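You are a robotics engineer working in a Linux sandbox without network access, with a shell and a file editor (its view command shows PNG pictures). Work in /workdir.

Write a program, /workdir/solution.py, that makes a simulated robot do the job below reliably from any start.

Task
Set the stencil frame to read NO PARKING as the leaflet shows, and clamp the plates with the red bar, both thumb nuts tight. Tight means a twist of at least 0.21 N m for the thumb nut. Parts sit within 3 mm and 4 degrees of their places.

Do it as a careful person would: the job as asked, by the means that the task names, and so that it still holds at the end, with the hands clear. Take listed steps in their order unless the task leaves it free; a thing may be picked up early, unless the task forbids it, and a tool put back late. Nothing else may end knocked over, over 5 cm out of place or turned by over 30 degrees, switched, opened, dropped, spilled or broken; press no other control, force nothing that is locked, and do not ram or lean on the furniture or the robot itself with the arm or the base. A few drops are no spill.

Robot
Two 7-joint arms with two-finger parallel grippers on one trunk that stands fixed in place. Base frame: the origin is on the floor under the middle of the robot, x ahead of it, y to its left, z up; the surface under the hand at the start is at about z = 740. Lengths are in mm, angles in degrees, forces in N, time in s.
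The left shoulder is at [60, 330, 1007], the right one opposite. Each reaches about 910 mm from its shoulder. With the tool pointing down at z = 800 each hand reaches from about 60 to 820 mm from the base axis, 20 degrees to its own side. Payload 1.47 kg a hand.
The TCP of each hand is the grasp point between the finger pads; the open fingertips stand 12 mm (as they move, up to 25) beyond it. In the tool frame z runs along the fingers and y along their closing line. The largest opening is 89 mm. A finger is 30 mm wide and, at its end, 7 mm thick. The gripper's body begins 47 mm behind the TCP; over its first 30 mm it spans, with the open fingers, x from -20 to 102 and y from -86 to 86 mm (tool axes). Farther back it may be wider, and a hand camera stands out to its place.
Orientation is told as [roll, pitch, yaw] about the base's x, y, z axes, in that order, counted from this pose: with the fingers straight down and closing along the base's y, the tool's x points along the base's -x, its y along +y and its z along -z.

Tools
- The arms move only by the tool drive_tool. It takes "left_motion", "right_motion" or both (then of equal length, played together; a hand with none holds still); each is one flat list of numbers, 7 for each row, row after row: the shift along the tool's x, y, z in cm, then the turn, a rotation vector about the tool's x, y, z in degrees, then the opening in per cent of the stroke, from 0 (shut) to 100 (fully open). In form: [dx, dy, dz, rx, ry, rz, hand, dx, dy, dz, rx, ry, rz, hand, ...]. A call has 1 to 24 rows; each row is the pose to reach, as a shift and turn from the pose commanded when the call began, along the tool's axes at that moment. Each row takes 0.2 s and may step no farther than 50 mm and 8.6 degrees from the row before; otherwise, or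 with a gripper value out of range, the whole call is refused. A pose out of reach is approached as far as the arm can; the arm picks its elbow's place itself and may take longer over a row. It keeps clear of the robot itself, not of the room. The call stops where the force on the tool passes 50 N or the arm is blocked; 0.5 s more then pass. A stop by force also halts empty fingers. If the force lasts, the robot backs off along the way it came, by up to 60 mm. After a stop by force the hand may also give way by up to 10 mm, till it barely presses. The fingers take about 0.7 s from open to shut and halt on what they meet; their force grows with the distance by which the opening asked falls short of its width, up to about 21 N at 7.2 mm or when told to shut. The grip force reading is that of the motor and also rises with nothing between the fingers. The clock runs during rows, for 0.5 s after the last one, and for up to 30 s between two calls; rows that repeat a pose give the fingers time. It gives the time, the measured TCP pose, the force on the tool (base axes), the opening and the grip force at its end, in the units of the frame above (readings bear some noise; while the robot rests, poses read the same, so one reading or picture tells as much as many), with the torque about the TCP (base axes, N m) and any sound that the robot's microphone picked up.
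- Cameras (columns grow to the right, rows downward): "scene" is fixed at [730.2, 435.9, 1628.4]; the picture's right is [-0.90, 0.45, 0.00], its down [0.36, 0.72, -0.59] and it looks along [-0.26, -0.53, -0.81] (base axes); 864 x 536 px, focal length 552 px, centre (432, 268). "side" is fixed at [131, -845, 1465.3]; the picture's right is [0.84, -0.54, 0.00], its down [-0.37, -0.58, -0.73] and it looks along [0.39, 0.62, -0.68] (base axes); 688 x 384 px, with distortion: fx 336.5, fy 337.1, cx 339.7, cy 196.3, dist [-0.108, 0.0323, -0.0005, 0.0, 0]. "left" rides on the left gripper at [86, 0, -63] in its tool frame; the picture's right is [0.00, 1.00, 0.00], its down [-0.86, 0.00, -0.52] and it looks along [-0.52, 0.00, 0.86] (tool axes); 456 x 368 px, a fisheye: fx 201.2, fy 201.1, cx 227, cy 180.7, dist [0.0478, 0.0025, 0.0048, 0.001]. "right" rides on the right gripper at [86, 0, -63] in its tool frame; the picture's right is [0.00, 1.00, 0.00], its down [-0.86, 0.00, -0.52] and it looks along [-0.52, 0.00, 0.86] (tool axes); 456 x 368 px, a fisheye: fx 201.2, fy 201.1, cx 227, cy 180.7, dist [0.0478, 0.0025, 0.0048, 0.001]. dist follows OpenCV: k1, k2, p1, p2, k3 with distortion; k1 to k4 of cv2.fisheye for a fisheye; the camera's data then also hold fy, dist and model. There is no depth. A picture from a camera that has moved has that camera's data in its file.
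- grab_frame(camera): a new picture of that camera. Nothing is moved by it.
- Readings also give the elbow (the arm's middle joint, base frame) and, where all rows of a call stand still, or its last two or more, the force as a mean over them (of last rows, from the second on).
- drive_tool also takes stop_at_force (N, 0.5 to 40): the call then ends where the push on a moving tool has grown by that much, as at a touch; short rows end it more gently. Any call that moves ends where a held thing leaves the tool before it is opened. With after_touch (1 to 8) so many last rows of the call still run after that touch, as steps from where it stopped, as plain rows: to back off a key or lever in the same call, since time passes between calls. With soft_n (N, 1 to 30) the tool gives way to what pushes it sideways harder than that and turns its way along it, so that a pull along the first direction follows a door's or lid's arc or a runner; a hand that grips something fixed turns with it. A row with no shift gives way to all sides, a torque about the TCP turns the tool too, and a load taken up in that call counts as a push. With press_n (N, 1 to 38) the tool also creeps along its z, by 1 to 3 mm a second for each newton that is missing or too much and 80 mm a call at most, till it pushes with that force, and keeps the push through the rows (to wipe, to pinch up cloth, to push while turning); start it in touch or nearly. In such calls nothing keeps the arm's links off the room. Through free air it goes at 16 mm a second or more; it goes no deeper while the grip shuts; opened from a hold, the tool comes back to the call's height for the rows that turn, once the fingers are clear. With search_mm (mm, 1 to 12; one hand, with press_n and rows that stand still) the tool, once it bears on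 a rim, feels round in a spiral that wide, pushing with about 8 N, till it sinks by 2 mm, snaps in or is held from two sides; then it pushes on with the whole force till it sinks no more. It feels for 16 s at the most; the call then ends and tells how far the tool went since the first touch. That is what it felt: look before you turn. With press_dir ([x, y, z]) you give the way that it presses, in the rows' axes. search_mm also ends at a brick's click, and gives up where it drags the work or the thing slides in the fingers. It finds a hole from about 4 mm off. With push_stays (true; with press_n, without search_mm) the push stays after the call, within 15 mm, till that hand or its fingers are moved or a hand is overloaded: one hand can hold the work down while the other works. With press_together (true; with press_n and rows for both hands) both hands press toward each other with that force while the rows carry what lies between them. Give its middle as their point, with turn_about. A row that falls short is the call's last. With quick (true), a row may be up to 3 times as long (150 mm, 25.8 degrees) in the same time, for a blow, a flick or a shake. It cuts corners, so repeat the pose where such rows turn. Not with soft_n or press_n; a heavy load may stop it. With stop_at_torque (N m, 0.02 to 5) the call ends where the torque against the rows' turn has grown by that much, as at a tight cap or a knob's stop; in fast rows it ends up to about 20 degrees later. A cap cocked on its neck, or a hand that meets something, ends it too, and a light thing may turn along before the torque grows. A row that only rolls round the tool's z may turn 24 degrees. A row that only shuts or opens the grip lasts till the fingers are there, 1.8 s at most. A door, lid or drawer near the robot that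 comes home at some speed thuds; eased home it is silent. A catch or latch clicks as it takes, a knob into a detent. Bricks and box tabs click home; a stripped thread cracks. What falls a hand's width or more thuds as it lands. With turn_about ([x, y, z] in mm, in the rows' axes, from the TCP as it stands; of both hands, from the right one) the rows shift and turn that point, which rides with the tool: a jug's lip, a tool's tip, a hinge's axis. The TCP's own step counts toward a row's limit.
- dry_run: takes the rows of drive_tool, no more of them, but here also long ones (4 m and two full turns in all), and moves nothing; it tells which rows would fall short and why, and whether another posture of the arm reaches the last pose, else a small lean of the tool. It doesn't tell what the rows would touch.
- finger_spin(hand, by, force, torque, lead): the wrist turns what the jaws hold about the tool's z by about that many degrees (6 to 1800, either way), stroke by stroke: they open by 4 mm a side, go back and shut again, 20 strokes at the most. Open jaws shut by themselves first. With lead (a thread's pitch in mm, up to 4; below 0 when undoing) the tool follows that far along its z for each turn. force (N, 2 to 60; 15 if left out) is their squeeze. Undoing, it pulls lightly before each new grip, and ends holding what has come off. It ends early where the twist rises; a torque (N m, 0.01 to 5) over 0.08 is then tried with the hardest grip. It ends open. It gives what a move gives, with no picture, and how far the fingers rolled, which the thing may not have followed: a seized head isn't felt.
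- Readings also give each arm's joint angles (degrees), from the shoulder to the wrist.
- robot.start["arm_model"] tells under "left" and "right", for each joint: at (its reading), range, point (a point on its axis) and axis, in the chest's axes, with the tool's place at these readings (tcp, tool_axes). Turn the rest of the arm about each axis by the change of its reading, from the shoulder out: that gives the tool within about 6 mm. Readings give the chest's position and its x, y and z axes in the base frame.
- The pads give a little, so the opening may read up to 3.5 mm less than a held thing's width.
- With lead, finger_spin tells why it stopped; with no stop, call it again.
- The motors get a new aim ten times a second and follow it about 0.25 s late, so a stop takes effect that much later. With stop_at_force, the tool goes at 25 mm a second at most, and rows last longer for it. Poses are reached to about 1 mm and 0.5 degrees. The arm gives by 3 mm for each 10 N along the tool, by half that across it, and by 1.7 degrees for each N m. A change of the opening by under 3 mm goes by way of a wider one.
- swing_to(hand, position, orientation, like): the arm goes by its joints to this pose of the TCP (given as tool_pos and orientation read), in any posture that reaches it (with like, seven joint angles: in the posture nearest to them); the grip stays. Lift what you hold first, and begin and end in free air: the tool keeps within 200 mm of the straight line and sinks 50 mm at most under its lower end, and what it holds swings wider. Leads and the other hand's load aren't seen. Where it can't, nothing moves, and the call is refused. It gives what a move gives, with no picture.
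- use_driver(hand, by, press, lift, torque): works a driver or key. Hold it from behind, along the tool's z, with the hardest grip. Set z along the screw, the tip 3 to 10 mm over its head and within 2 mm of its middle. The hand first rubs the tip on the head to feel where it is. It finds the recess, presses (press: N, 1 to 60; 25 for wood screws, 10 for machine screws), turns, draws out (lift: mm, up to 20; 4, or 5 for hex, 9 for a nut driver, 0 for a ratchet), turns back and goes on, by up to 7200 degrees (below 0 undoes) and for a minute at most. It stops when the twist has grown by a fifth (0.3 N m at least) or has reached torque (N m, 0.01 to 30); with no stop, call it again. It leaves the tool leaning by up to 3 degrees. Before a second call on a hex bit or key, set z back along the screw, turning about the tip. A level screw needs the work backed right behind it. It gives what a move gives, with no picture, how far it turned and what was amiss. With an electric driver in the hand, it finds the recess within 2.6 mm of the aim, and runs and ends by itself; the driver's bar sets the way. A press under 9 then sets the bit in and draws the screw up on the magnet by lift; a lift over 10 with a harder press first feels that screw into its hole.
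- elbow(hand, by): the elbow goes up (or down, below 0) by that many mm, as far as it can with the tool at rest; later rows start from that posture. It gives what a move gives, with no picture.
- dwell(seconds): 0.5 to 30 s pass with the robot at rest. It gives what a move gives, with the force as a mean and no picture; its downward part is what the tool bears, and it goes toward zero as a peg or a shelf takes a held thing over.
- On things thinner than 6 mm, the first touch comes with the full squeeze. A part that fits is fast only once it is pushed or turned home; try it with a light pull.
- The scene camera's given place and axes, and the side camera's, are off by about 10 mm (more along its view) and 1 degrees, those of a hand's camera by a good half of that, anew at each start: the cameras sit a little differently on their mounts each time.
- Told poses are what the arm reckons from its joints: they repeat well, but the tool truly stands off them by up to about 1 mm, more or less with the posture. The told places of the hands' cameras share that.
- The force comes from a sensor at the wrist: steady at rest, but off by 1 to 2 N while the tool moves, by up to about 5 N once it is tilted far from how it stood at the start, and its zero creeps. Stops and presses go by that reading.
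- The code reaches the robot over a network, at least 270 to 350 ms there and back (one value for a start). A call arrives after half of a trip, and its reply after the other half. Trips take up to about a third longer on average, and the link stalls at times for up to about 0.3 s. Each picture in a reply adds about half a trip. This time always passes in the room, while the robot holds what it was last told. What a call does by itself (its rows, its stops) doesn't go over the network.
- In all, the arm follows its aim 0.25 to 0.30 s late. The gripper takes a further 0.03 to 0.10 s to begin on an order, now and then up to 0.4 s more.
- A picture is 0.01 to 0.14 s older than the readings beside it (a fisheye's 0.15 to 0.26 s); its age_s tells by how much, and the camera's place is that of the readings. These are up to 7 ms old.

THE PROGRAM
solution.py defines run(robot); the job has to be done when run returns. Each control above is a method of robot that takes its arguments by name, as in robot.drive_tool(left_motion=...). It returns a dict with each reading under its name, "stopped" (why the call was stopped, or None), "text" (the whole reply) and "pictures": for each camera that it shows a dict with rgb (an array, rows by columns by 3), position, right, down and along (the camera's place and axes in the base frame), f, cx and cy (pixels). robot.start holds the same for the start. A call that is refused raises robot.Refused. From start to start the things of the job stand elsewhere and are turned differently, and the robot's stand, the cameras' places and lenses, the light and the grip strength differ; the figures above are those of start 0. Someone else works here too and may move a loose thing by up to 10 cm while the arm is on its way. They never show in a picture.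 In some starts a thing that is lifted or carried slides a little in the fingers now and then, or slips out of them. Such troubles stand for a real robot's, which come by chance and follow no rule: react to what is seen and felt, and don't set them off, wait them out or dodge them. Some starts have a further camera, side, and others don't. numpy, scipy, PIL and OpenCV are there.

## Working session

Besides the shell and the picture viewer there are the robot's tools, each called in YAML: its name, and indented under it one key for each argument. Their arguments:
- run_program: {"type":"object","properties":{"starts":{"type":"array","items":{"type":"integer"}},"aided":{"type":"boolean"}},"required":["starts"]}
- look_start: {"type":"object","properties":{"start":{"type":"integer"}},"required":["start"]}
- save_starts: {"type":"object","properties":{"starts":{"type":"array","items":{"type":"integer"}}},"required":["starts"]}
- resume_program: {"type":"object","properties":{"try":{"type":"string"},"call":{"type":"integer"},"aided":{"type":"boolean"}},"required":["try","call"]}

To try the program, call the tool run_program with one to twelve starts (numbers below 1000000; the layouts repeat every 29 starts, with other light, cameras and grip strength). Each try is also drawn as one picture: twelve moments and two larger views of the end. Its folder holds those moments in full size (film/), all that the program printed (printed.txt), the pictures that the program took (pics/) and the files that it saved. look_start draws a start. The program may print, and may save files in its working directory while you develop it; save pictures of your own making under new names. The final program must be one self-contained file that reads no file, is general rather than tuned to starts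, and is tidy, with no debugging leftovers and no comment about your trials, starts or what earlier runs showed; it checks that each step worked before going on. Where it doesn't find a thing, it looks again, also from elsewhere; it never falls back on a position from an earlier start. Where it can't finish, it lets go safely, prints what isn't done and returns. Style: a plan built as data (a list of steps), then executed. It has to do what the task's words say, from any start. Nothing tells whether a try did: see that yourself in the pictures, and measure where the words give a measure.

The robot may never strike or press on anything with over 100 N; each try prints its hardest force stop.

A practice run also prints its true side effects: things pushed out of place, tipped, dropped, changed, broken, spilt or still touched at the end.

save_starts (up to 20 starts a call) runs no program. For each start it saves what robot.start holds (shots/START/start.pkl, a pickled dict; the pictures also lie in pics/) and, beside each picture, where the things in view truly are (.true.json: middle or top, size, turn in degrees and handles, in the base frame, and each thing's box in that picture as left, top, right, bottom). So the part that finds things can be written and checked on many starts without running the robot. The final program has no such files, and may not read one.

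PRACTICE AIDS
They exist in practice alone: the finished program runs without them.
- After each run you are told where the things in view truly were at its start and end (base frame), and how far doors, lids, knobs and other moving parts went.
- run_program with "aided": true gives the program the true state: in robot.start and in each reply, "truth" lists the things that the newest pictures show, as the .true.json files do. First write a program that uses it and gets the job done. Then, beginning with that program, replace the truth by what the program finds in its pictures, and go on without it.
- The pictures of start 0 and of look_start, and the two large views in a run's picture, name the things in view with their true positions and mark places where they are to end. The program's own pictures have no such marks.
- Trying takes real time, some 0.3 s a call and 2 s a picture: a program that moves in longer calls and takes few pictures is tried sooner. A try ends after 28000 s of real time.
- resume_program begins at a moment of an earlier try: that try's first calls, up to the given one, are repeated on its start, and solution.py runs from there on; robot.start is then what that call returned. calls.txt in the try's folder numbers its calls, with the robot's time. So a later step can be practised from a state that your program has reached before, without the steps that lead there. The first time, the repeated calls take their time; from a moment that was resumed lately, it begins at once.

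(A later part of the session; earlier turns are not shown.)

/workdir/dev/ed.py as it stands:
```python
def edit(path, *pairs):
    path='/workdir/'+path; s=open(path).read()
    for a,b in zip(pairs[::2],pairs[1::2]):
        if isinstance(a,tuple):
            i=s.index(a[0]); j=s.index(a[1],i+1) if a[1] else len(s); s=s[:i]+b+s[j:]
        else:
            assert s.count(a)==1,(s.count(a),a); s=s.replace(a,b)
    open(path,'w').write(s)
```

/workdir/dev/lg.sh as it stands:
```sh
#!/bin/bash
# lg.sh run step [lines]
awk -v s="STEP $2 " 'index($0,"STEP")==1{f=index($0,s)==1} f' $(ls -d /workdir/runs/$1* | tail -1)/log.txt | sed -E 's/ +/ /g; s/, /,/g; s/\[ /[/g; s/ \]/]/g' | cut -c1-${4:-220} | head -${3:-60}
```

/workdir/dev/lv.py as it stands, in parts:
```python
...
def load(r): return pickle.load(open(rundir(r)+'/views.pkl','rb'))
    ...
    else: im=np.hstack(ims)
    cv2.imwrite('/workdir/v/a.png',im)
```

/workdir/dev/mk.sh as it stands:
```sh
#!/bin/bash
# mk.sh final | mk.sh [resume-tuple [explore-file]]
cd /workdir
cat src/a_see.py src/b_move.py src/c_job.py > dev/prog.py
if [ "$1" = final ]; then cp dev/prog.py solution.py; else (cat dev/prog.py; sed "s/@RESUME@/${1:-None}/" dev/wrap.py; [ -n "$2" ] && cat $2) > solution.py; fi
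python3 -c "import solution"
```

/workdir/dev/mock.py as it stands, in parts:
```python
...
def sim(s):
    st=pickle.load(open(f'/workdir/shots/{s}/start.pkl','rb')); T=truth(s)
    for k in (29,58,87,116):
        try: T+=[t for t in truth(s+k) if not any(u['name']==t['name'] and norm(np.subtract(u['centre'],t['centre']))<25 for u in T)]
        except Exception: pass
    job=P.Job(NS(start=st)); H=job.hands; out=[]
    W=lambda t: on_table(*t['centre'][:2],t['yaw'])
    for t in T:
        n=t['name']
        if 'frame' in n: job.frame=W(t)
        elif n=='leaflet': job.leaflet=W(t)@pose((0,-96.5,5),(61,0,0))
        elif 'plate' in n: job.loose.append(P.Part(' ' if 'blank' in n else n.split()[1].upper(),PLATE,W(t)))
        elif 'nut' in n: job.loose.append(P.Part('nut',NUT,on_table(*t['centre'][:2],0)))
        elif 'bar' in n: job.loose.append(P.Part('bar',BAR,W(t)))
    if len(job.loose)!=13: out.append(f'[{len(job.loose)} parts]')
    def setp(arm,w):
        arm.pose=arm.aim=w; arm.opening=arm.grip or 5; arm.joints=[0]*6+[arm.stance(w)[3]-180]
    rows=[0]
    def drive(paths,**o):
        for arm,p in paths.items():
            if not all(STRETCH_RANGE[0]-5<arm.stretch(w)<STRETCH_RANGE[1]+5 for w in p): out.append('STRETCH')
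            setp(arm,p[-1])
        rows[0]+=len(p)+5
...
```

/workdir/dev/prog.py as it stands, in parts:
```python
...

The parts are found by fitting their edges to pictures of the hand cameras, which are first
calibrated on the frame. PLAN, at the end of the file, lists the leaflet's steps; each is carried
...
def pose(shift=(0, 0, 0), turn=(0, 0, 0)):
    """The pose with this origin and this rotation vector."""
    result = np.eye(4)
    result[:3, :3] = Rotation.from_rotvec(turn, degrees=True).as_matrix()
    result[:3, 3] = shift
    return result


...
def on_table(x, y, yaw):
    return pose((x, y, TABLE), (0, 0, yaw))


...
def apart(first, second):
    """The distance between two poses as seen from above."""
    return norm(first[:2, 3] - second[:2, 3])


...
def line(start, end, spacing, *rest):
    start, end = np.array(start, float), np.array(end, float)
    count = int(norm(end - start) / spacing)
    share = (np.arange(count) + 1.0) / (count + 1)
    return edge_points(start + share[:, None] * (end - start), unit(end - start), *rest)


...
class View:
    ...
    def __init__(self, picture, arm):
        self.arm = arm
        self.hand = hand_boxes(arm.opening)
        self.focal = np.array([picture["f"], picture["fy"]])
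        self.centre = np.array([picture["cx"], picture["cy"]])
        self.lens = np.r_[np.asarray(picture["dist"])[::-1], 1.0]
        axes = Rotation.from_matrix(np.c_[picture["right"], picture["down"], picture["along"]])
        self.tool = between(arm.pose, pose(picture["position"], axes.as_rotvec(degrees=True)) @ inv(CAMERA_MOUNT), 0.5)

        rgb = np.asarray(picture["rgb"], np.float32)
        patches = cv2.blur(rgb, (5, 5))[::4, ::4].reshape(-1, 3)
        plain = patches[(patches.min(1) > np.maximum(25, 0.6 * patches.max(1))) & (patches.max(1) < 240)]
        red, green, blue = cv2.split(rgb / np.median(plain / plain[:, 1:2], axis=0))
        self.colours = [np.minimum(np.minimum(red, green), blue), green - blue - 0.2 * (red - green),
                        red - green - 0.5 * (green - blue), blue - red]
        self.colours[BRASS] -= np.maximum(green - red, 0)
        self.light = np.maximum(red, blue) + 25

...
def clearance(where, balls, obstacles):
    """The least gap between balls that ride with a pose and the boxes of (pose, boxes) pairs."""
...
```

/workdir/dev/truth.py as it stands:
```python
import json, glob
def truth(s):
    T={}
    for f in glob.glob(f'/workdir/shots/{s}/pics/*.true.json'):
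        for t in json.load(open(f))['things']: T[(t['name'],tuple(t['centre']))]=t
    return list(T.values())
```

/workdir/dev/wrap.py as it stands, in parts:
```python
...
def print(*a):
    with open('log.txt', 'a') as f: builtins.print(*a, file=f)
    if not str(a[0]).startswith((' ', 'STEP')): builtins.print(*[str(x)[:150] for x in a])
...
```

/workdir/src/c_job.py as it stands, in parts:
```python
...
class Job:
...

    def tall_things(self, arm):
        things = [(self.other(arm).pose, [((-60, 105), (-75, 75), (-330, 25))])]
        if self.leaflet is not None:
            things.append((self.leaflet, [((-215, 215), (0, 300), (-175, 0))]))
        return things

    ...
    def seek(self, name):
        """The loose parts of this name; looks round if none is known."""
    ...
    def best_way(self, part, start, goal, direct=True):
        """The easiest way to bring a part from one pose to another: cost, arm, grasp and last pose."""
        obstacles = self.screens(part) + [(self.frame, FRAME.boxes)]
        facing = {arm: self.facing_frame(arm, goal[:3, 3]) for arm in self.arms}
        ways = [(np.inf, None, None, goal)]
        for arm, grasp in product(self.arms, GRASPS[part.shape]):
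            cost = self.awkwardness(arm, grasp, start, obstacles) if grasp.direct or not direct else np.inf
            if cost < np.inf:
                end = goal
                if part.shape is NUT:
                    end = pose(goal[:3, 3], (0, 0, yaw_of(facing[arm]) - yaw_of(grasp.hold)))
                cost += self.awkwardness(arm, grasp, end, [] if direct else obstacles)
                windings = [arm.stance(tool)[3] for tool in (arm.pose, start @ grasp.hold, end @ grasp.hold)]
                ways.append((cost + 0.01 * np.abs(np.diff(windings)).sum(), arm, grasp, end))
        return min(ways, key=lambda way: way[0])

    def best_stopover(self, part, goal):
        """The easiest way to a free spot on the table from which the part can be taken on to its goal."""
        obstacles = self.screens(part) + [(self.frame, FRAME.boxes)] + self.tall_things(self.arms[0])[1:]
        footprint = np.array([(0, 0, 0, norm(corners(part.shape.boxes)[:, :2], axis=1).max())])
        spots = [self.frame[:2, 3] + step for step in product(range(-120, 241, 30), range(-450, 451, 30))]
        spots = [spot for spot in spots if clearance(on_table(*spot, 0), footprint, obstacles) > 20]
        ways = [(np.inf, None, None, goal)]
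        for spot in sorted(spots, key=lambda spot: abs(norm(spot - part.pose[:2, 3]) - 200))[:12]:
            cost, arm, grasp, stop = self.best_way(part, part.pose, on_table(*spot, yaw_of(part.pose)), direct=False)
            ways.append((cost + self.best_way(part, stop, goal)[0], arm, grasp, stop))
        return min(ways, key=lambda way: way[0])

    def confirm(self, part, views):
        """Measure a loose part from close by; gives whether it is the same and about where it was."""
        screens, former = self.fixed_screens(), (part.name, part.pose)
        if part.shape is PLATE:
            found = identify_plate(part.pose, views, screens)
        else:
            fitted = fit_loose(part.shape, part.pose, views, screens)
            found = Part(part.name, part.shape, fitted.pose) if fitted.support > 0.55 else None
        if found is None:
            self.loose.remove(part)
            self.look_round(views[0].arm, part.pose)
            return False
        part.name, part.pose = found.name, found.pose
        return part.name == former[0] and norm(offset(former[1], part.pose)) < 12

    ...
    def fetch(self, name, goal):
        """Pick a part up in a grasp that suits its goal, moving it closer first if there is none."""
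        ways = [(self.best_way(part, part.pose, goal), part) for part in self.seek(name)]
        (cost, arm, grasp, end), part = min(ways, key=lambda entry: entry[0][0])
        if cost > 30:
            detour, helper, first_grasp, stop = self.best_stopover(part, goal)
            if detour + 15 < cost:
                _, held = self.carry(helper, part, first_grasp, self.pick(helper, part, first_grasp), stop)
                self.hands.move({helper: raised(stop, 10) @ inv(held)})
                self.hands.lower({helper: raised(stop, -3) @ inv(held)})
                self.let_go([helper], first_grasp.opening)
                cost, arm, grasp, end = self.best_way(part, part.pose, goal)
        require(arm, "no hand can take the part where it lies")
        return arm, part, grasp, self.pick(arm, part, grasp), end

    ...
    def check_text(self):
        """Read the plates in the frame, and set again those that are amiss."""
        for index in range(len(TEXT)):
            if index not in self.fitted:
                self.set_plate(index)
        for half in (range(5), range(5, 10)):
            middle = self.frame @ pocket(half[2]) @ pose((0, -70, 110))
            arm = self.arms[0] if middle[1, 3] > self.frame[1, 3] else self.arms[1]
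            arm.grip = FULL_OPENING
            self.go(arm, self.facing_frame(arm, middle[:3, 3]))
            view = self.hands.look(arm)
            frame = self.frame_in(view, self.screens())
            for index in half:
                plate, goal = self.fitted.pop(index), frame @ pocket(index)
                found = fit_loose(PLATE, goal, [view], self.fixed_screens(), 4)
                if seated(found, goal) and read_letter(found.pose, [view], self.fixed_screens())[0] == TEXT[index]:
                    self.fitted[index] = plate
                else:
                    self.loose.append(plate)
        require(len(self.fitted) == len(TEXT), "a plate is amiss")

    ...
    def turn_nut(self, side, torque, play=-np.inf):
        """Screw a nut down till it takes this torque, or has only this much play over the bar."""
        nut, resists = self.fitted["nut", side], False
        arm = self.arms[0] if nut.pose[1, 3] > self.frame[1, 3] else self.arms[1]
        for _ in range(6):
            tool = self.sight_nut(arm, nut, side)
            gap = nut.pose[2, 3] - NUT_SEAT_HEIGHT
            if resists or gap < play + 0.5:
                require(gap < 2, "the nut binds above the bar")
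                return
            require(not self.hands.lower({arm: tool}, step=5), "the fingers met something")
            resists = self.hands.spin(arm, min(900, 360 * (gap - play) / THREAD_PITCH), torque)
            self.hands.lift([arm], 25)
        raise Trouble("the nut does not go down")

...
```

```bash
cd /workdir/dev && cat > m4.py <<'EOF'
from truth import truth
from lv import *
import json
ims=[]
for s in (0,10,17,2,22,21):
    d=pickle.load(open(f'/workdir/shots/{s}/start.pkl','rb')); p=d['pictures']['scene']
    y,x=np.meshgrid(np.arange(900,-900,-4.),np.arange(1150,0,-4.)); Pn=np.dstack([x,y,0*x+740])-p['position']
    u=Pn@p['right']/(Pn@p['along'])*p['f']+p['cx']; v=Pn@p['down']/(Pn@p['along'])*p['f']+p['cy']
    im=cv2.remap(np.asarray(p['rgb'])[...,::-1].copy(),u.astype('f'),v.astype('f'),1)
    for xx in range(200,1101,200): cv2.line(im,(0,int((1150-xx)/4)),(20,int((1150-xx)/4)),(0,255,0)); cv2.putText(im,str(xx),(22,int((1150-xx)/4)+4),0,.35,(0,255,0))
    cv2.putText(im,str(s),(400,20),0,.6,(0,255,255)); ims.append(im)
cv2.imwrite('/workdir/v/a.png',np.vstack([np.hstack(ims[:3]),np.hstack(ims[3:])]))
for s in range(29):
    T=truth(s); F=[t for t in T if 'frame' in t['name']][0]['centre']; print(s,int(F[0]),int(min(t['centre'][0] for t in T)-F[0]),int([t['centre'][0] for t in T if 'bar' in t['name']][0]-F[0]),end=' | ')
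EOF
python3 m4.py
```

```text
0 388 -154 -101 | 1 523 -195 -110 | 2 524 -146 -146 | 3 456 -169 -103 | 4 516 -166 -95 | 5 560 -164 -116 | 6 514 -131 -131 | 7 408 -136 -136 | 8 491 -162 -162 | 9 471 -110 -110 | 10 565 -111 -111 | 11 512 -123 -118 | 12 398 -116 -116 | 13 413 -156 -156 | 14 503 -164 -110 | 15 558 -145 -145 | 16 542 -127 -127 | 17 539 -111 -111 | 18 447 -151 -102 | 19 551 -165 -110 | 20 443 -164 -117 | 21 402 -150 -128 | 22 530 -117 -117 | 23 395 -106 -106 | 24 383 -153 -97 | 25 496 -114 -114 | 26 423 -155 -103 | 27 459 -171 -115 | 28 517 -148 -148 | 
```

View /workdir/v/a.png

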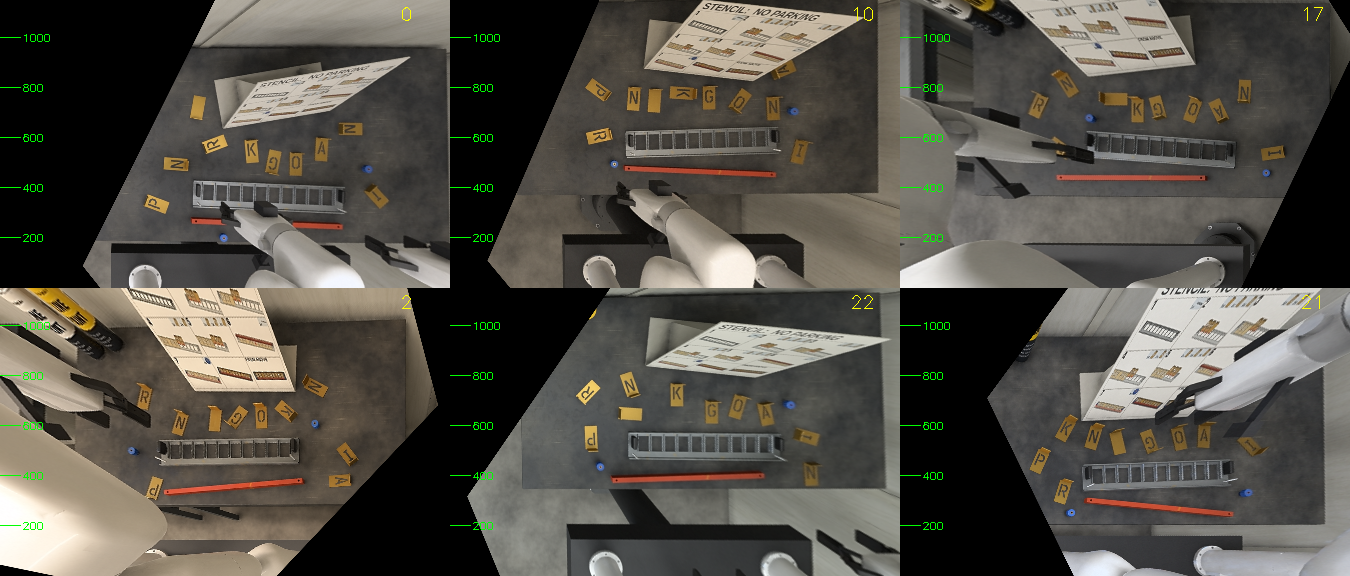

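```bash
cd /workdir && cat > dev/e4.py <<'EOF'
from ed import edit
edit('src/c_job.py',
('''        ways = [(np.inf, None, None, goal)]
        for spot in sorted''','    def confirm('),'''        shoulders = [pose(self.arm_for(where).shoulder) for where in (part.pose, goal)]
        spots.sort(key=lambda spot: max(520, *(apart(spot, shoulder) for shoulder in shoulders))
                   + 0.1 * apart(spot, part.pose))
        ways = [(np.inf, None, None, goal)]
        for spot, yaw in product(spots[:12:2], range(0, 360, 45)):
            cost, arm, grasp, stop = self.best_way(part, part.pose, spot @ pose(turn=(0, 0, yaw)), direct=False)
            if cost < min(way[0] for way in ways):
                ways.append((cost + self.best_way(part, stop, goal)[0], arm, grasp, stop))
        return min(ways, key=lambda way: way[0])

''',
'''        spots = [self.frame[:2, 3] + step for step in product(range(-120, 241, 30), range(-450, 451, 30))]
        spots = [spot for spot in spots if clearance(on_table(*spot, 0), footprint, obstacles) > 20]
''','''        steps = product(range(-120, 241, 20), range(-450, 451, 30))
        spots = [on_table(*(self.frame[:2, 3] + step), 0) for step in steps]
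        spots = [spot for spot in spots if clearance(spot, footprint, obstacles) > 12]
''',
'''    def tall_things(self, arm):''','''    def arm_for(self, where):
        """The arm on whose side of the frame's middle this place lies."""
        return max(self.arms, key=lambda arm: arm.side * (where[1, 3] - self.frame[1, 3]))

    def tall_things(self, arm):''',
'''        ways = [(self.best_way(part, part.pose, goal), part) for part in self.seek(name)]
        (cost, arm, grasp, end), part = min(ways, key=lambda entry: entry[0][0])
''','''        part = max(self.seek(name), key=lambda part: self.arm_for(goal).side * part.pose[1, 3])
        cost, arm, grasp, end = self.best_way(part, part.pose, goal)
''',
'self.arms[0] if middle[1, 3] > self.frame[1, 3] else self.arms[1]','self.arm_for(middle)',
'self.arms[0] if nut.pose[1, 3] > self.frame[1, 3] else self.arms[1]','self.arm_for(nut.pose)')
edit('dev/mock.py',"    if len(job.loose)!=13","    if job.leaflet is None: job.leaflet=on_table(job.frame[0,3]+270,job.frame[1,3],-90)@pose((0,0,5),(61,0,0))\n    if len(job.loose)!=13")
EOF
cd dev && python3 e4.py && cd .. && dev/mk.sh && OMP_NUM_THREADS=1 python3 dev/mock.py | awk 'NF>5'
```

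```text
1 picks 12 t388 cpu2  l:c10/l0
2 picks 13 t411 cpu4 Rl:c6/l15x Nr:c8/l20
5 picks 12 t380 cpu2 Or:c10/l0 Kr:c18/l15 Gr:c13/l10
6 picks 12 t382 cpu2 Rl:c8/l20
9 picks 12 t382 cpu2 Ar:c8/l0 Kl:c8/l0
10 picks 15 t444 cpu7 Nl:c8/l10x  l:c7/l15x Ar:c11/l20 Kr:c9/l20 Gr:c8/l20x
11 picks 13 t395 cpu4 Ol:c13/l20 Ir:c11/l10x
12 picks 12 t384 cpu2  l:c15/l10
14 picks 13 t402 cpu4 Nl:c21/l10  l:c12/l20x Kr:c12/l0
15 picks 12 t385 cpu4 Or:c12/l10 Kl:c11/l20 Nr:c20/l25
16 picks 12 t385 cpu2 Nl:c9/l20
17 picks 12 t390 cpu4 Nl:c19/l25 Rl:c9/l5 Kr:c19/l15
19 picks 12 t378 cpu2 Kl:c19/l20 Gr:c18/l20
21 picks 12 t381 cpu3 Nl:c17/l15 Or:c8/l0 Kl:c17/l20 Nr:c9/l5 nutl:c10/l0
22 picks 13 t406 cpu5 Kl:c14/l25x
23 picks 12 t383 cpu3 Rl:c9/l0
25 picks 13 t401 cpu3 Or:c13/l20x Ar:c11/l5 Rl:c9/l15
26 picks 12 t386 cpu2 nutl:c8/l0 nutr:c8/l0
28 picks 12 t381 cpu2  r:c20/l5
```

run_program:
  starts: [2,10,14,17,21,24,28,5]

```text
start 2: the program ran to its end; ended at 879 s after 292 calls; force stops 0; side effects: none; picture: runs/011_start2/film.png
truly, at the start (base frame, mm): stencil frame middle [524.0, 24.0, 758.0], turned -90.0 degrees; letter n plate middle [646.0, 239.0, 750.0], turned -107.0 degrees; letter o plate middle [668.0, -105.0, 750.0], turned -87.0 degrees; blank plate middle [659.0, 89.0, 750.0], turned -95.0 degrees; letter p plate middle [379.0, 344.0, 750.0], turned 72.0 degrees; letter a plate middle [403.0, -433.0, 750.0], turned -176.0 degrees; letter r plate middle [758.0, 394.0, 750.0], turned -102.0 degrees; letter k plate middle [692.0, -209.0, 750.0], turned 139.0 degrees; letter i plate middle [511.0, -463.0, 750.0], turned 127.0 degrees; letter n plate middle [789.0, -332.0, 750.0], turned -29.0 degrees; letter g plate middle [671.0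, -4.0, 750.0], turned 54.0 degrees; clamp bar middle [378.0, -1.0, 748.0], turned -86.0 degrees; thumb nut middle [528.0, 423.0, 749.0], turned -28.0 degrees; thumb nut middle [628.0, -336.0, 749.0], turned 52.0 degrees
truly, at the end (base frame, mm): stencil frame middle [522.0, 23.0, 758.0], turned -90.0 degrees; letter n plate middle [521.0, 253.0, 755.0], turned -89.0 degrees; letter o plate middle [521.0, 203.0, 755.0], turned -90.0 degrees; blank plate middle [521.0, 151.0, 755.0], turned -90.0 degrees; letter p plate middle [521.0, 100.0, 755.0], turned -89.0 degrees; letter a plate middle [522.0, 49.0, 755.0], turned -90.0 degrees; letter r plate middle [522.0, -2.0, 755.0], turned -90.0 degrees; letter k plate middle [522.0, -52.0, 755.0], turned -90.0 degrees; letter i plate middle [523.0, -104.0, 755.0], turned -89.0 degrees; letter n plate middle [523.0, -154.0, 755.0], turned -90.0 degrees; letter g plate middle [523.0, -205.0, 755.0], turned -90.0 degrees; clamp bar middle [488.0, 23.0, 755.0], turned -90.0 degrees; thumb nut middle [486.0, 294.0, 772.0], turned -117.0 degrees; thumb nut middle [489.0, -248.0, 772.0], turned 16.0 degrees
ALL DONE calls 292 t=878.7 real=1952

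start 10: the program ran to its end; ended at 903 s after 307 calls; force stops 0; side effects: none; picture: runs/011_start10/film.png
truly, at the start (base frame, mm): stencil frame middle [565.0, -68.0, 758.0], turned -89.0 degrees; letter n plate middle [736.0, 187.0, 750.0], turned -94.0 degrees; letter o plate middle [723.0, -223.0, 750.0], turned 54.0 degrees; blank plate middle [728.0, 106.0, 750.0], turned -94.0 degrees; letter p plate middle [774.0, 325.0, 750.0], turned 143.0 degrees; letter a plate middle [841.0, -387.0, 750.0], turned 22.0 degrees; letter r plate middle [592.0, 325.0, 750.0], turned -168.0 degrees; letter k plate middle [757.0, 1.0, 750.0], turned 175.0 degrees; letter i plate middle [522.0, -448.0, 750.0], turned -105.0 degrees; letter n plate middle [692.0, -349.0, 750.0], turned -88.0 degrees; letter g plate middle [736.0, -104.0, 750.0], turned -90.0 degrees; clamp bar middle [454.0, -56.0, 748.0], turned -93.0 degrees; thumb nut middle [486.0, 270.0, 749.0], turned 32.0 degrees; thumb nut middle [681.0, -411.0, 749.0], turned -129.0 degrees
truly, at the end (base frame, mm): stencil frame middle [563.0, -68.0, 758.0], turned -89.0 degrees; letter n plate middle [560.0, 162.0, 755.0], turned -89.0 degrees; letter o plate middle [560.0, 110.0, 755.0], turned -89.0 degrees; blank plate middle [561.0, 60.0, 755.0], turned -89.0 degrees; letter p plate middle [562.0, 9.0, 755.0], turned -89.0 degrees; letter a plate middle [563.0, -43.0, 755.0], turned -89.0 degrees; letter r plate middle [564.0, -93.0, 755.0], turned -90.0 degrees; letter k plate middle [565.0, -144.0, 755.0], turned -89.0 degrees; letter i plate middle [566.0, -195.0, 755.0], turned -89.0 degrees; letter n plate middle [567.0, -246.0, 755.0], turned -89.0 degrees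; letter g plate middle [568.0, -297.0, 755.0], turned -89.0 degrees; clamp bar middle [530.0, -69.0, 755.0], turned -89.0 degrees; thumb nut middle [525.0, 202.0, 772.0], turned -39.0 degrees; thumb nut middle [534.0, -339.0, 772.0], turned 168.0 degrees
ALL DONE calls 307 t=903.0 real=2102

start 14: the program ran to its end; ended at 1032 s after 359 calls; force stops 0; side effects: none; picture: runs/011_start14/film.png
truly, at the start (base frame, mm): stencil frame middle [503.0, -63.0, 758.0], turned -86.0 degrees; letter n plate middle [704.0, 174.0, 750.0], turned -95.0 degrees; letter o plate middle [646.0, -264.0, 750.0], turned -170.0 degrees; blank plate middle [696.0, 84.0, 750.0], turned -97.0 degrees; letter p plate middle [527.0, 311.0, 750.0], turned -76.0 degrees; letter a plate middle [670.0, -399.0, 750.0], turned 164.0 degrees; letter r plate middle [695.0, 291.0, 750.0], turned -174.0 degrees; letter k plate middle [638.0, 11.0, 750.0], turned -94.0 degrees; letter i plate middle [526.0, -495.0, 750.0], turned -14.0 degrees; letter n plate middle [771.0, -333.0, 750.0], turned 75.0 degrees; letter g plate middle [650.0, -85.0, 750.0], turned -66.0 degrees; clamp bar middle [393.0, -85.0, 748.0], turned -92.0 degrees; thumb nut middle [348.0, 318.0, 749.0], turned 20.0 degrees; thumb nut middle [339.0, -196.0, 749.0], turned -31.0 degrees
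truly, at the end (base frame, mm): stencil frame middle [501.0, -64.0, 758.0], turned -86.0 degrees; letter n plate middle [487.0, 166.0, 755.0], turned -86.0 degrees; letter o plate middle [490.0, 114.0, 755.0], turned -86.0 degrees; blank plate middle [494.0, 63.0, 755.0], turned -86.0 degrees; letter p plate middle [497.0, 13.0, 755.0], turned -86.0 degrees; letter a plate middle [499.0, -38.0, 755.0], turned -86.0 degrees; letter r plate middle [503.0, -89.0, 755.0], turned -86.0 degrees; letter k plate middle [507.0, -140.0, 755.0], turned -86.0 degrees; letter i plate middle [509.0, -191.0, 755.0], turned -86.0 degrees; letter n plate middle [512.0, -242.0, 755.0], turned -87.0 degrees; letter g plate middle [516.0, -292.0, 755.0], turned -86.0 degrees; clamp bar middle [468.0, -66.0, 755.0], turned -86.0 degrees; thumb nut middle [450.0, 204.0, 772.0], turned -86.0 degrees; thumb nut middle [485.0, -336.0, 772.0], turned 99.0 degrees
set plate 8, 'I': the move was stopped: stopped in row 11 (right hand): the held thing left the tool; the commanded pose is now the measured one
set plate 8, 'I': the part does not lie where it was seen
check the text: a plate is amiss
check the text: a plate is amiss
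ALL DONE calls 359 t=1032.1 real=2378

start 17: the program ran to its end; ended at 162 s after 75 calls; force stops 0; side effects: none; picture: runs/011_start17/film.png
truly, at the start (base frame, mm): stencil frame middle [539.0, -145.0, 758.0], turned -94.0 degrees; letter n plate middle [791.0, 225.0, 750.0], turned -57.0 degrees; letter o plate middle [695.0, -264.0, 750.0], turned -110.0 degrees; blank plate middle [738.0, 37.0, 750.0], turned 0.0 degrees; letter p plate middle [545.0, 256.0, 750.0], turned 144.0 degrees; letter a plate middle [693.0, -366.0, 750.0], turned 116.0 degrees; letter r plate middle [710.0, 341.0, 750.0], turned -114.0 degrees; letter k plate middle [693.0, -48.0, 750.0], turned -90.0 degrees; letter i plate middle [531.0, -579.0, 750.0], turned -171.0 degrees; letter n plate middle [770.0, -467.0, 750.0], turned 87.0 degrees; letter g plate middle [704.0, -127.0, 750.0], turned 106.0 degrees; clamp bar middle [428.0, -35.0, 748.0], turned -90.0 degrees; thumb nut middle [657.0, 122.0, 749.0], turned 43.0 degrees; thumb nut middle [450.0, -558.0, 749.0], turned -61.0 degrees
truly, at the end (base frame, mm): stencil frame middle [539.0, -145.0, 758.0], turned -94.0 degrees; letter n plate middle [555.0, 84.0, 755.0], turned -94.0 degrees; letter o plate middle [551.0, 33.0, 755.0], turned -94.0 degrees; blank plate middle [738.0, 37.0, 750.0], turned 0.0 degrees; letter p plate middle [545.0, 256.0, 750.0], turned 144.0 degrees; letter a plate middle [693.0, -366.0, 750.0], turned 116.0 degrees; letter r plate middle [710.0, 341.0, 750.0], turned -114.0 degrees; letter k plate middle [693.0, -48.0, 750.0], turned -90.0 degrees; letter i plate middle [531.0, -579.0, 750.0], turned -171.0 degrees; letter n plate middle [770.0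, -467.0, 750.0], turned 87.0 degrees; letter g plate middle [704.0, -127.0, 750.0], turned 106.0 degrees; clamp bar middle [428.0, -35.0, 748.0], turned -90.0 degrees; thumb nut middle [657.0, 122.0, 749.0], turned 43.0 degrees; thumb nut middle [450.0, -558.0, 749.0], turned -61.0 degrees; leaflet middle [943.0, -56.0, 873.0], turned -83.0 degrees
set plate 3, ' ': the part does not lie where it was seen
set plate 3, ' ': the part does not lie where it was seen
set plate 3, ' ': the part does not lie where it was seen
set plate 3, ' ': the part does not lie where it was seen
set plate 3, ' ': the part does not lie where it was seen
set plate 3, ' ': the part does not lie where it was seen
GAVE UP

start 21: the program ran to its end; ended at 822 s after 270 calls; force stops 0; side effects: none; picture: runs/011_start21/film.png
truly, at the start (base frame, mm): stencil frame middle [402.0, -113.0, 758.0], turned -88.0 degrees; letter n plate middle [554.0, 130.0, 750.0], turned -107.0 degrees; letter o plate middle [551.0, -213.0, 750.0], turned -78.0 degrees; blank plate middle [534.0, 33.0, 750.0], turned -77.0 degrees; letter p plate middle [459.0, 347.0, 750.0], turned -114.0 degrees; letter a plate middle [560.0, -312.0, 750.0], turned -93.0 degrees; letter r plate middle [337.0, 254.0, 750.0], turned -108.0 degrees; letter k plate middle [587.0, 242.0, 750.0], turned -119.0 degrees; letter i plate middle [528.0, -494.0, 750.0], turned 133.0 degrees; letter n plate middle [683.0, -338.0, 750.0], turned -56.0 degrees; letter g plate middle [540.0, -94.0, 750.0], turned 111.0 degrees; clamp bar middle [274.0, -118.0, 748.0], turned -96.0 degrees; thumb nut middle [252.0, 229.0, 749.0], turned 121.0 degrees; thumb nut middle [330.0, -460.0, 749.0], turned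 150.0 degrees; leaflet middle [725.0, -29.0, 873.0], turned -88.0 degrees
truly, at the end (base frame, mm): stencil frame middle [401.0, -113.0, 758.0], turned -88.0 degrees; letter n plate middle [393.0, 116.0, 755.0], turned -88.0 degrees; letter o plate middle [395.0, 66.0, 755.0], turned -88.0 degrees; blank plate middle [397.0, 14.0, 755.0], turned -88.0 degrees; letter p plate middle [398.0, -37.0, 755.0], turned -88.0 degrees; letter a plate middle [400.0, -88.0, 755.0], turned -88.0 degrees; letter r plate middle [402.0, -139.0, 755.0], turned -88.0 degrees; letter k plate middle [404.0, -189.0, 755.0], turned -88.0 degrees; letter i plate middle [405.0, -240.0, 755.0], turned -88.0 degrees; letter n plate middle [407.0, -291.0, 755.0], turned -88.0 degrees; letter g plate middle [409.0, -342.0, 755.0], turned -88.0 degrees; clamp bar middle [366.0, -114.0, 755.0], turned -88.0 degrees; thumb nut middle [357.0, 156.0, 772.0], turned 38.0 degrees; thumb nut middle [376.0, -385.0, 772.0], turned 107.0 degrees
set plate 2, 'O': the fingers closed on nothing
set plate 2, 'O': the part does not lie where it was seen
ALL DONE calls 270 t=821.4 real=1818

start 24: the program ran to its end; ended at 891 s after 271 calls; force stops 0; side effects: none; picture: runs/011_start24/film.png
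truly, at the start (base frame, mm): stencil frame middle [383.0, -2.0, 758.0], turned 92.0 degrees; letter n plate middle [592.0, 281.0, 750.0], turned -124.0 degrees; letter o plate middle [575.0, -211.0, 750.0], turned -86.0 degrees; blank plate middle [548.0, 108.0, 750.0], turned -108.0 degrees; letter p plate middle [446.0, 402.0, 750.0], turned -158.0 degrees; letter a plate middle [570.0, -298.0, 750.0], turned -77.0 degrees; letter r plate middle [340.0, 381.0, 750.0], turned 156.0 degrees; letter k plate middle [564.0, 11.0, 750.0], turned -102.0 degrees; letter i plate middle [406.0, -429.0, 750.0], turned 11.0 degrees; letter n plate middle [540.0, -416.0, 750.0], turned 32.0 degrees; letter g plate middle [581.0, -88.0, 750.0], turned 126.0 degrees; clamp bar middle [286.0, 0.0, 748.0], turned -89.0 degrees; thumb nut middle [230.0, 51.0, 749.0], turned 101.0 degrees; thumb nut middle [314.0, -427.0, 749.0], turned -42.0 degrees; leaflet middle [790.0, -43.0, 873.0], turned -79.0 degrees
truly, at the end (base frame, mm): stencil frame middle [382.0, -2.0, 758.0], turned 92.0 degrees; letter n plate middle [377.0, 177.0, 755.0], turned 92.0 degrees; letter o plate middle [388.0, -180.0, 755.0], turned 92.0 degrees; blank plate middle [387.0, -129.0, 755.0], turned 92.0 degrees; letter p plate middle [385.0, -79.0, 755.0], turned 92.0 degrees; letter a plate middle [382.0, -27.0, 755.0], turned 92.0 degrees; letter r plate middle [382.0, 24.0, 755.0], turned 92.0 degrees; letter k plate middle [380.0, 75.0, 755.0], turned 92.0 degrees; letter i plate middle [377.0, 126.0, 755.0], turned 92.0 degrees; letter n plate middle [389.0, -230.0, 755.0], turned 92.0 degrees; letter g plate middle [374.0, 228.0, 755.0], turned 92.0 degrees; clamp bar middle [416.0, -1.0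, 755.0], turned -88.0 degrees; thumb nut middle [407.0, 270.0, 772.0], turned 66.0 degrees; thumb nut middle [425.0, -271.0, 772.0], turned 125.0 degrees
ALL DONE calls 271 t=890.8 real=2072

start 28: the program ran to its end; ended at 861 s after 284 calls; force stops 0; side effects: none; picture: runs/011_start28/film.png
truly, at the start (base frame, mm): stencil frame middle [517.0, -124.0, 758.0], turned -89.0 degrees; letter n plate middle [644.0, 110.0, 750.0], turned -92.0 degrees; letter o plate middle [647.0, -472.0, 750.0], turned -1.0 degrees; blank plate middle [699.0, -95.0, 750.0], turned -95.0 degrees; letter p plate middle [508.0, 272.0, 750.0], turned 175.0 degrees; letter a plate middle [674.0, -315.0, 750.0], turned 97.0 degrees; letter r plate middle [667.0, 252.0, 750.0], turned -104.0 degrees; letter k plate middle [371.0, -231.0, 750.0], turned 101.0 degrees; letter i plate middle [396.0, -481.0, 750.0], turned -150.0 degrees; letter n plate middle [395.0, -329.0, 750.0], turned -147.0 degrees; letter g plate middle [647.0, -193.0, 750.0], turned -80.0 degrees; clamp bar middle [369.0, 155.0, 748.0], turned 91.0 degrees; thumb nut middle [422.0, 227.0, 749.0], turned -144.0 degrees; thumb nut middle [512.0, -467.0, 749.0], turned -131.0 degrees
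truly, at the end (base frame, mm): stencil frame middle [516.0, -124.0, 758.0], turned -89.0 degrees; letter n plate middle [513.0, 106.0, 755.0], turned -89.0 degrees; letter o plate middle [514.0, 55.0, 755.0], turned -89.0 degrees; blank plate middle [514.0, 4.0, 755.0], turned -89.0 degrees; letter p plate middle [516.0, -48.0, 755.0], turned -89.0 degrees; letter a plate middle [516.0, -99.0, 755.0], turned -89.0 degrees; letter r plate middle [517.0, -150.0, 755.0], turned -89.0 degrees; letter k plate middle [518.0, -200.0, 755.0], turned -90.0 degrees; letter i plate middle [519.0, -251.0, 755.0], turned -90.0 degrees; letter n plate middle [519.0, -302.0, 755.0], turned -89.0 degrees; letter g plate middle [520.0, -353.0, 755.0], turned -89.0 degrees; clamp bar middle [483.0, -125.0, 755.0], turned 91.0 degrees; thumb nut middle [478.0, 147.0, 772.0], turned 119.0 degrees; thumb nut middle [487.0, -395.0, 772.0], turned -176.0 degrees
set plate 5, 'A': the plate does not lie in its pocket
ALL DONE calls 284 t=860.7 real=2116

start 5: the program ran to its end; ended at 287 s after 141 calls; force stops 0; side effects: none; picture: runs/011_start5/film.png
truly, at the start (base frame, mm): stencil frame middle [560.0, -144.0, 758.0], turned -89.0 degrees; letter n plate middle [716.0, 148.0, 750.0], turned 73.0 degrees; letter o plate middle [725.0, -298.0, 750.0], turned -75.0 degrees; blank plate middle [699.0, 25.0, 750.0], turned -61.0 degrees; letter p plate middle [576.0, 263.0, 750.0], turned 35.0 degrees; letter a plate middle [716.0, -400.0, 750.0], turned -73.0 degrees; letter r plate middle [701.0, 261.0, 750.0], turned 166.0 degrees; letter k plate middle [721.0, -86.0, 750.0], turned -100.0 degrees; letter i plate middle [621.0, -548.0, 750.0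], turned -122.0 degrees; letter n plate middle [816.0, -427.0, 750.0], turned 164.0 degrees; letter g plate middle [727.0, -200.0, 750.0], turned -101.0 degrees; clamp bar middle [444.0, -77.0, 748.0], turned -89.0 degrees; thumb nut middle [498.0, 222.0, 749.0], turned 156.0 degrees; thumb nut middle [396.0, -284.0, 749.0], turned 75.0 degrees
truly, at the end (base frame, mm): stencil frame middle [560.0, -144.0, 758.0], turned -89.0 degrees; letter n plate middle [556.0, 85.0, 755.0], turned -89.0 degrees; letter o plate middle [557.0, 34.0, 755.0], turned -90.0 degrees; blank plate middle [558.0, -17.0, 755.0], turned -89.0 degrees; letter p plate middle [558.0, -67.0, 755.0], turned -89.0 degrees; letter a plate middle [560.0, -119.0, 755.0], turned -89.0 degrees; letter r plate middle [559.0, -170.0, 755.0], turned -89.0 degrees; letter k plate middle [782.0, -17.0, 750.0], turned -105.0 degrees; letter i plate middle [621.0, -548.0, 750.0], turned -122.0 degrees; letter n plate middle [816.0, -427.0, 750.0], turned 164.0 degrees; letter g plate middle [727.0, -200.0, 750.0], turned -101.0 degrees; clamp bar middle [444.0, -77.0, 748.0], turned -89.0 degrees; thumb nut middle [498.0, 222.0, 749.0], turned 156.0 degrees; thumb nut middle [396.0, -284.0, 749.0], turned 75.0 degrees; leaflet middle [929.0, -74.0, 873.0], turned -101.0 degrees
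set plate 4, 'P': swing_to was refused: it found no way there; nothing moved
set plate 4, 'P': the part does not lie where it was seen
set plate 7, 'K': the fingers closed on nothing
set plate 7, 'K': the part does not lie where it was seen
set plate 7, 'K': no hand can take the part where it lies
set plate 7, 'K': no hand can take the part where it lies
set plate 7, 'K': no hand can take the part where it lies
set plate 7, 'K': no hand can take the part where it lies
GAVE UP
```

```bash
cd /workdir && dev/lg.sh 011_start17 4 26 200 | grep -v miss; echo; dev/lg.sh 011_start5 5 12 230 | grep -v miss;  dev/lg.sh 011_start5 4 60 230 | grep -v miss | tail -3; grep -h "^ frame" runs/011_start5/log.txt runs/011_start17/log.txt
```

```text
STEP 4 set plate 3,' ' after call 50 t=112.9 real=262
 c51 t118.1 drive park>travel>follow r [389.8,-572.7,909.4] [0.1,0.5,-155.9] F[0.1,0.1,0.4] T[0.0,0.01,0.02] o14.1/0.0 q[-42 -8 5 135 1 52 -62] 
 c52 t121.8 drive go>travel>follow l [733.2,79.4,819.4] [-0.3,10.2,179.8] F[-0.6,0.2,-0.5] T[-0.04,-0.09,0.0] o22.0/0.0 q[26 53 -8 66 3 52 20] 
 c53 view 16 left pick
 fit PLATE 1.00 d[0.26 0.63 0.15 -0.02 0.02 0.38] at[737.86 37.24 740.44 -0.02 0.02 0.19]
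 fit PLATE 0.74 d[-0.19 -1.66 0.1 0. -0.03 0.48] at[737.8 38.26 740.38 0. -0.03 -179.71]
 fit PLATE 0.72 d[-0.79 -1.57 1.53 -0.14 0.92 0.43] at[738.39 38.18 741.82 -0.12 0.95 -179.75]
 fit PLATE 0.77 d[3.95 -2.23 -10.34 0.62 -13.74 0.7] at[733.67 38.85 729.94 0.57 -13.71 -179.55]
 fit PLATE 0.72 d[-0.62 0.09 1.49 -0.1 1.01 -0.04] at[738.41 38.17 741.87 -0.1 0.98 -179.75]
 fit PLATE 0.77 d[4.12 -0.61 -10.44 0.65 -13.65 0.24] at[733.67 38.85 729.94 0.63 -13.67 -179.54]
 c54 t124.2 drive go>travel>follow l [646.8,75.2,909.5] [0.1,0.0,176.8] F[0.0,0.4,-0.5] T[-0.06,0.01,0.0] o88.9/0.0 q[28 37 -6 75 4 68 18] 
 c55 view 17 left look_round
set plate 3,' ': the part does not lie where it was seen
 c56 t129.2 drive go>travel>follow l [733.6,80.5,819.1] [0.2,10.0,-179.9] F[0.3,0.1,-0.5] T[-0.04,0.02,0.01] o21.7/0.0 q[26 53 -7 66 3 52 20] 
 c57 view 18 left pick
 fit PLATE 1.00 d[0.15 -0.38 0.09 -0.04 0. 0.] at[737.9 37.15 740.04 -0.04 0. -0.02]
 fit PLATE 0.71 d[-0.12 -0.4 0.01 0.01 -0. 0.02] at[737.87 37.93 739.96 0.01 -0. 180.]
 fit PLATE 0.71 d[-0.59 -0.4 1.13 0.75 1. 0.32] at[738.34 37.92 741.08 0.75 1. -179.69]
 fit PLATE 0.76 d[4.5 -0.91 -11.5 1.08 -14.74 0.35] at[733.26 38.44 728.45 1.06 -14.74 -179.81]
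 fit PLATE 0.71 d[-0.46 -0. 1.1 0.7 0.99 0.29] at[738.33 37.93 741.06 0.72 0.98 -179.7]
 fit PLATE 0.76 d[4.62 -0.52 -11.52 1.06 -14.78 0.33] at[733.26 38.44 728.44 1.05 -14.79 -179.81]
 c58 t131.5 drive go>travel>follow l [647.4,76.0,909.0] [0.1,0.0,176.9] F[0.2,0.1,-0.2] T[-0.03,0.04,0.0] o88.5/0.1 q[27 37 -5 75 4 68 18] 

STEP 5 set plate 4,'P' after call 66 t=145.7 real=322
 c67 t150.8 drive go>travel>follow l [551.3,299.0,819.1] [-0.1,0.2,-144.7] F[0.4,0.0,-0.1] T[-0.02,0.06,0.02] o22.0/0.1 q[57 29 -57 121 33 47 16] 
 c68 view 19 left pick
 fit PLATE 1.00 d[0.43 -0.32 0.42 -0.07 0.04 0.07] at[576.49 263.47 740.78 -0.07 0.04 35.47]
 fit PLATE 0.72 d[-0.28 -0.56 0.14 -0.01 -0.05 0.05] at[575.86 264.1 740.5 -0.01 -0.05 -144.55]
 fit PLATE 0.75 d[-1.61 -0.43 2.34 -0.94 0.75 -0.39] at[577.01 264.77 742.7 -0.93 0.78 -145.]
 fit PLATE 0.86 d[8.03 -1.07 -12.94 -1.4 -10.6 -0.53] at[568.79 259.7 727.42 -1.36 -10.58 -145.]
 fit PLATE 0.75 d[-1.32 0.13 2.2 -0.92 0.82 -0.44] at[577.01 264.76 742.7 -0.93 0.77 -145.]
 fit PLATE 0.84 d[8.34 -0.52 -13.17 -1.17 -10.55 -0.48] at[568.75 259.68 727.34 -1.15 -10.61 -144.93]
 c69 t154.4 drive pick>take>lower l [551.3,299.0,773.8] [-0.2,0.2,-144.8] F[0.5,0.2,-0.2] T[-0.04,0.1,0.01] o22.0/0.0 q[52 34 -50 121 39 42 12] 
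 fit PLATE 0.96 d[1.03 0.41 2.63 0.61 -1.77 0.7] at[557.96 -18. 747.89 0.57 -1.67 -88.37]
 fit PLATE 0.95 d[0.74 0.09 2.28 0.35 -2.16 0.13] at[557.88 -17.72 747.6 0.33 -2.15 -87.97]
 fit PLATE 0.95 d[0.68 0.06 2.14 0.25 -2.08 0.18] at[557.85 -17.66 747.46 0.24 -2.08 -87.92]
 frame [ 560.23 -143.29  740.      0.      0.    -89.21] leaflet [ 832.33  -56.55  746.17   59.74    0.38 -100.38]
 frame [ 539.18 -144.12  740.      0.      0.    -93.63] leaflet [847.18 -66.37 744.45  60.81  -0.1  -83.52]
```

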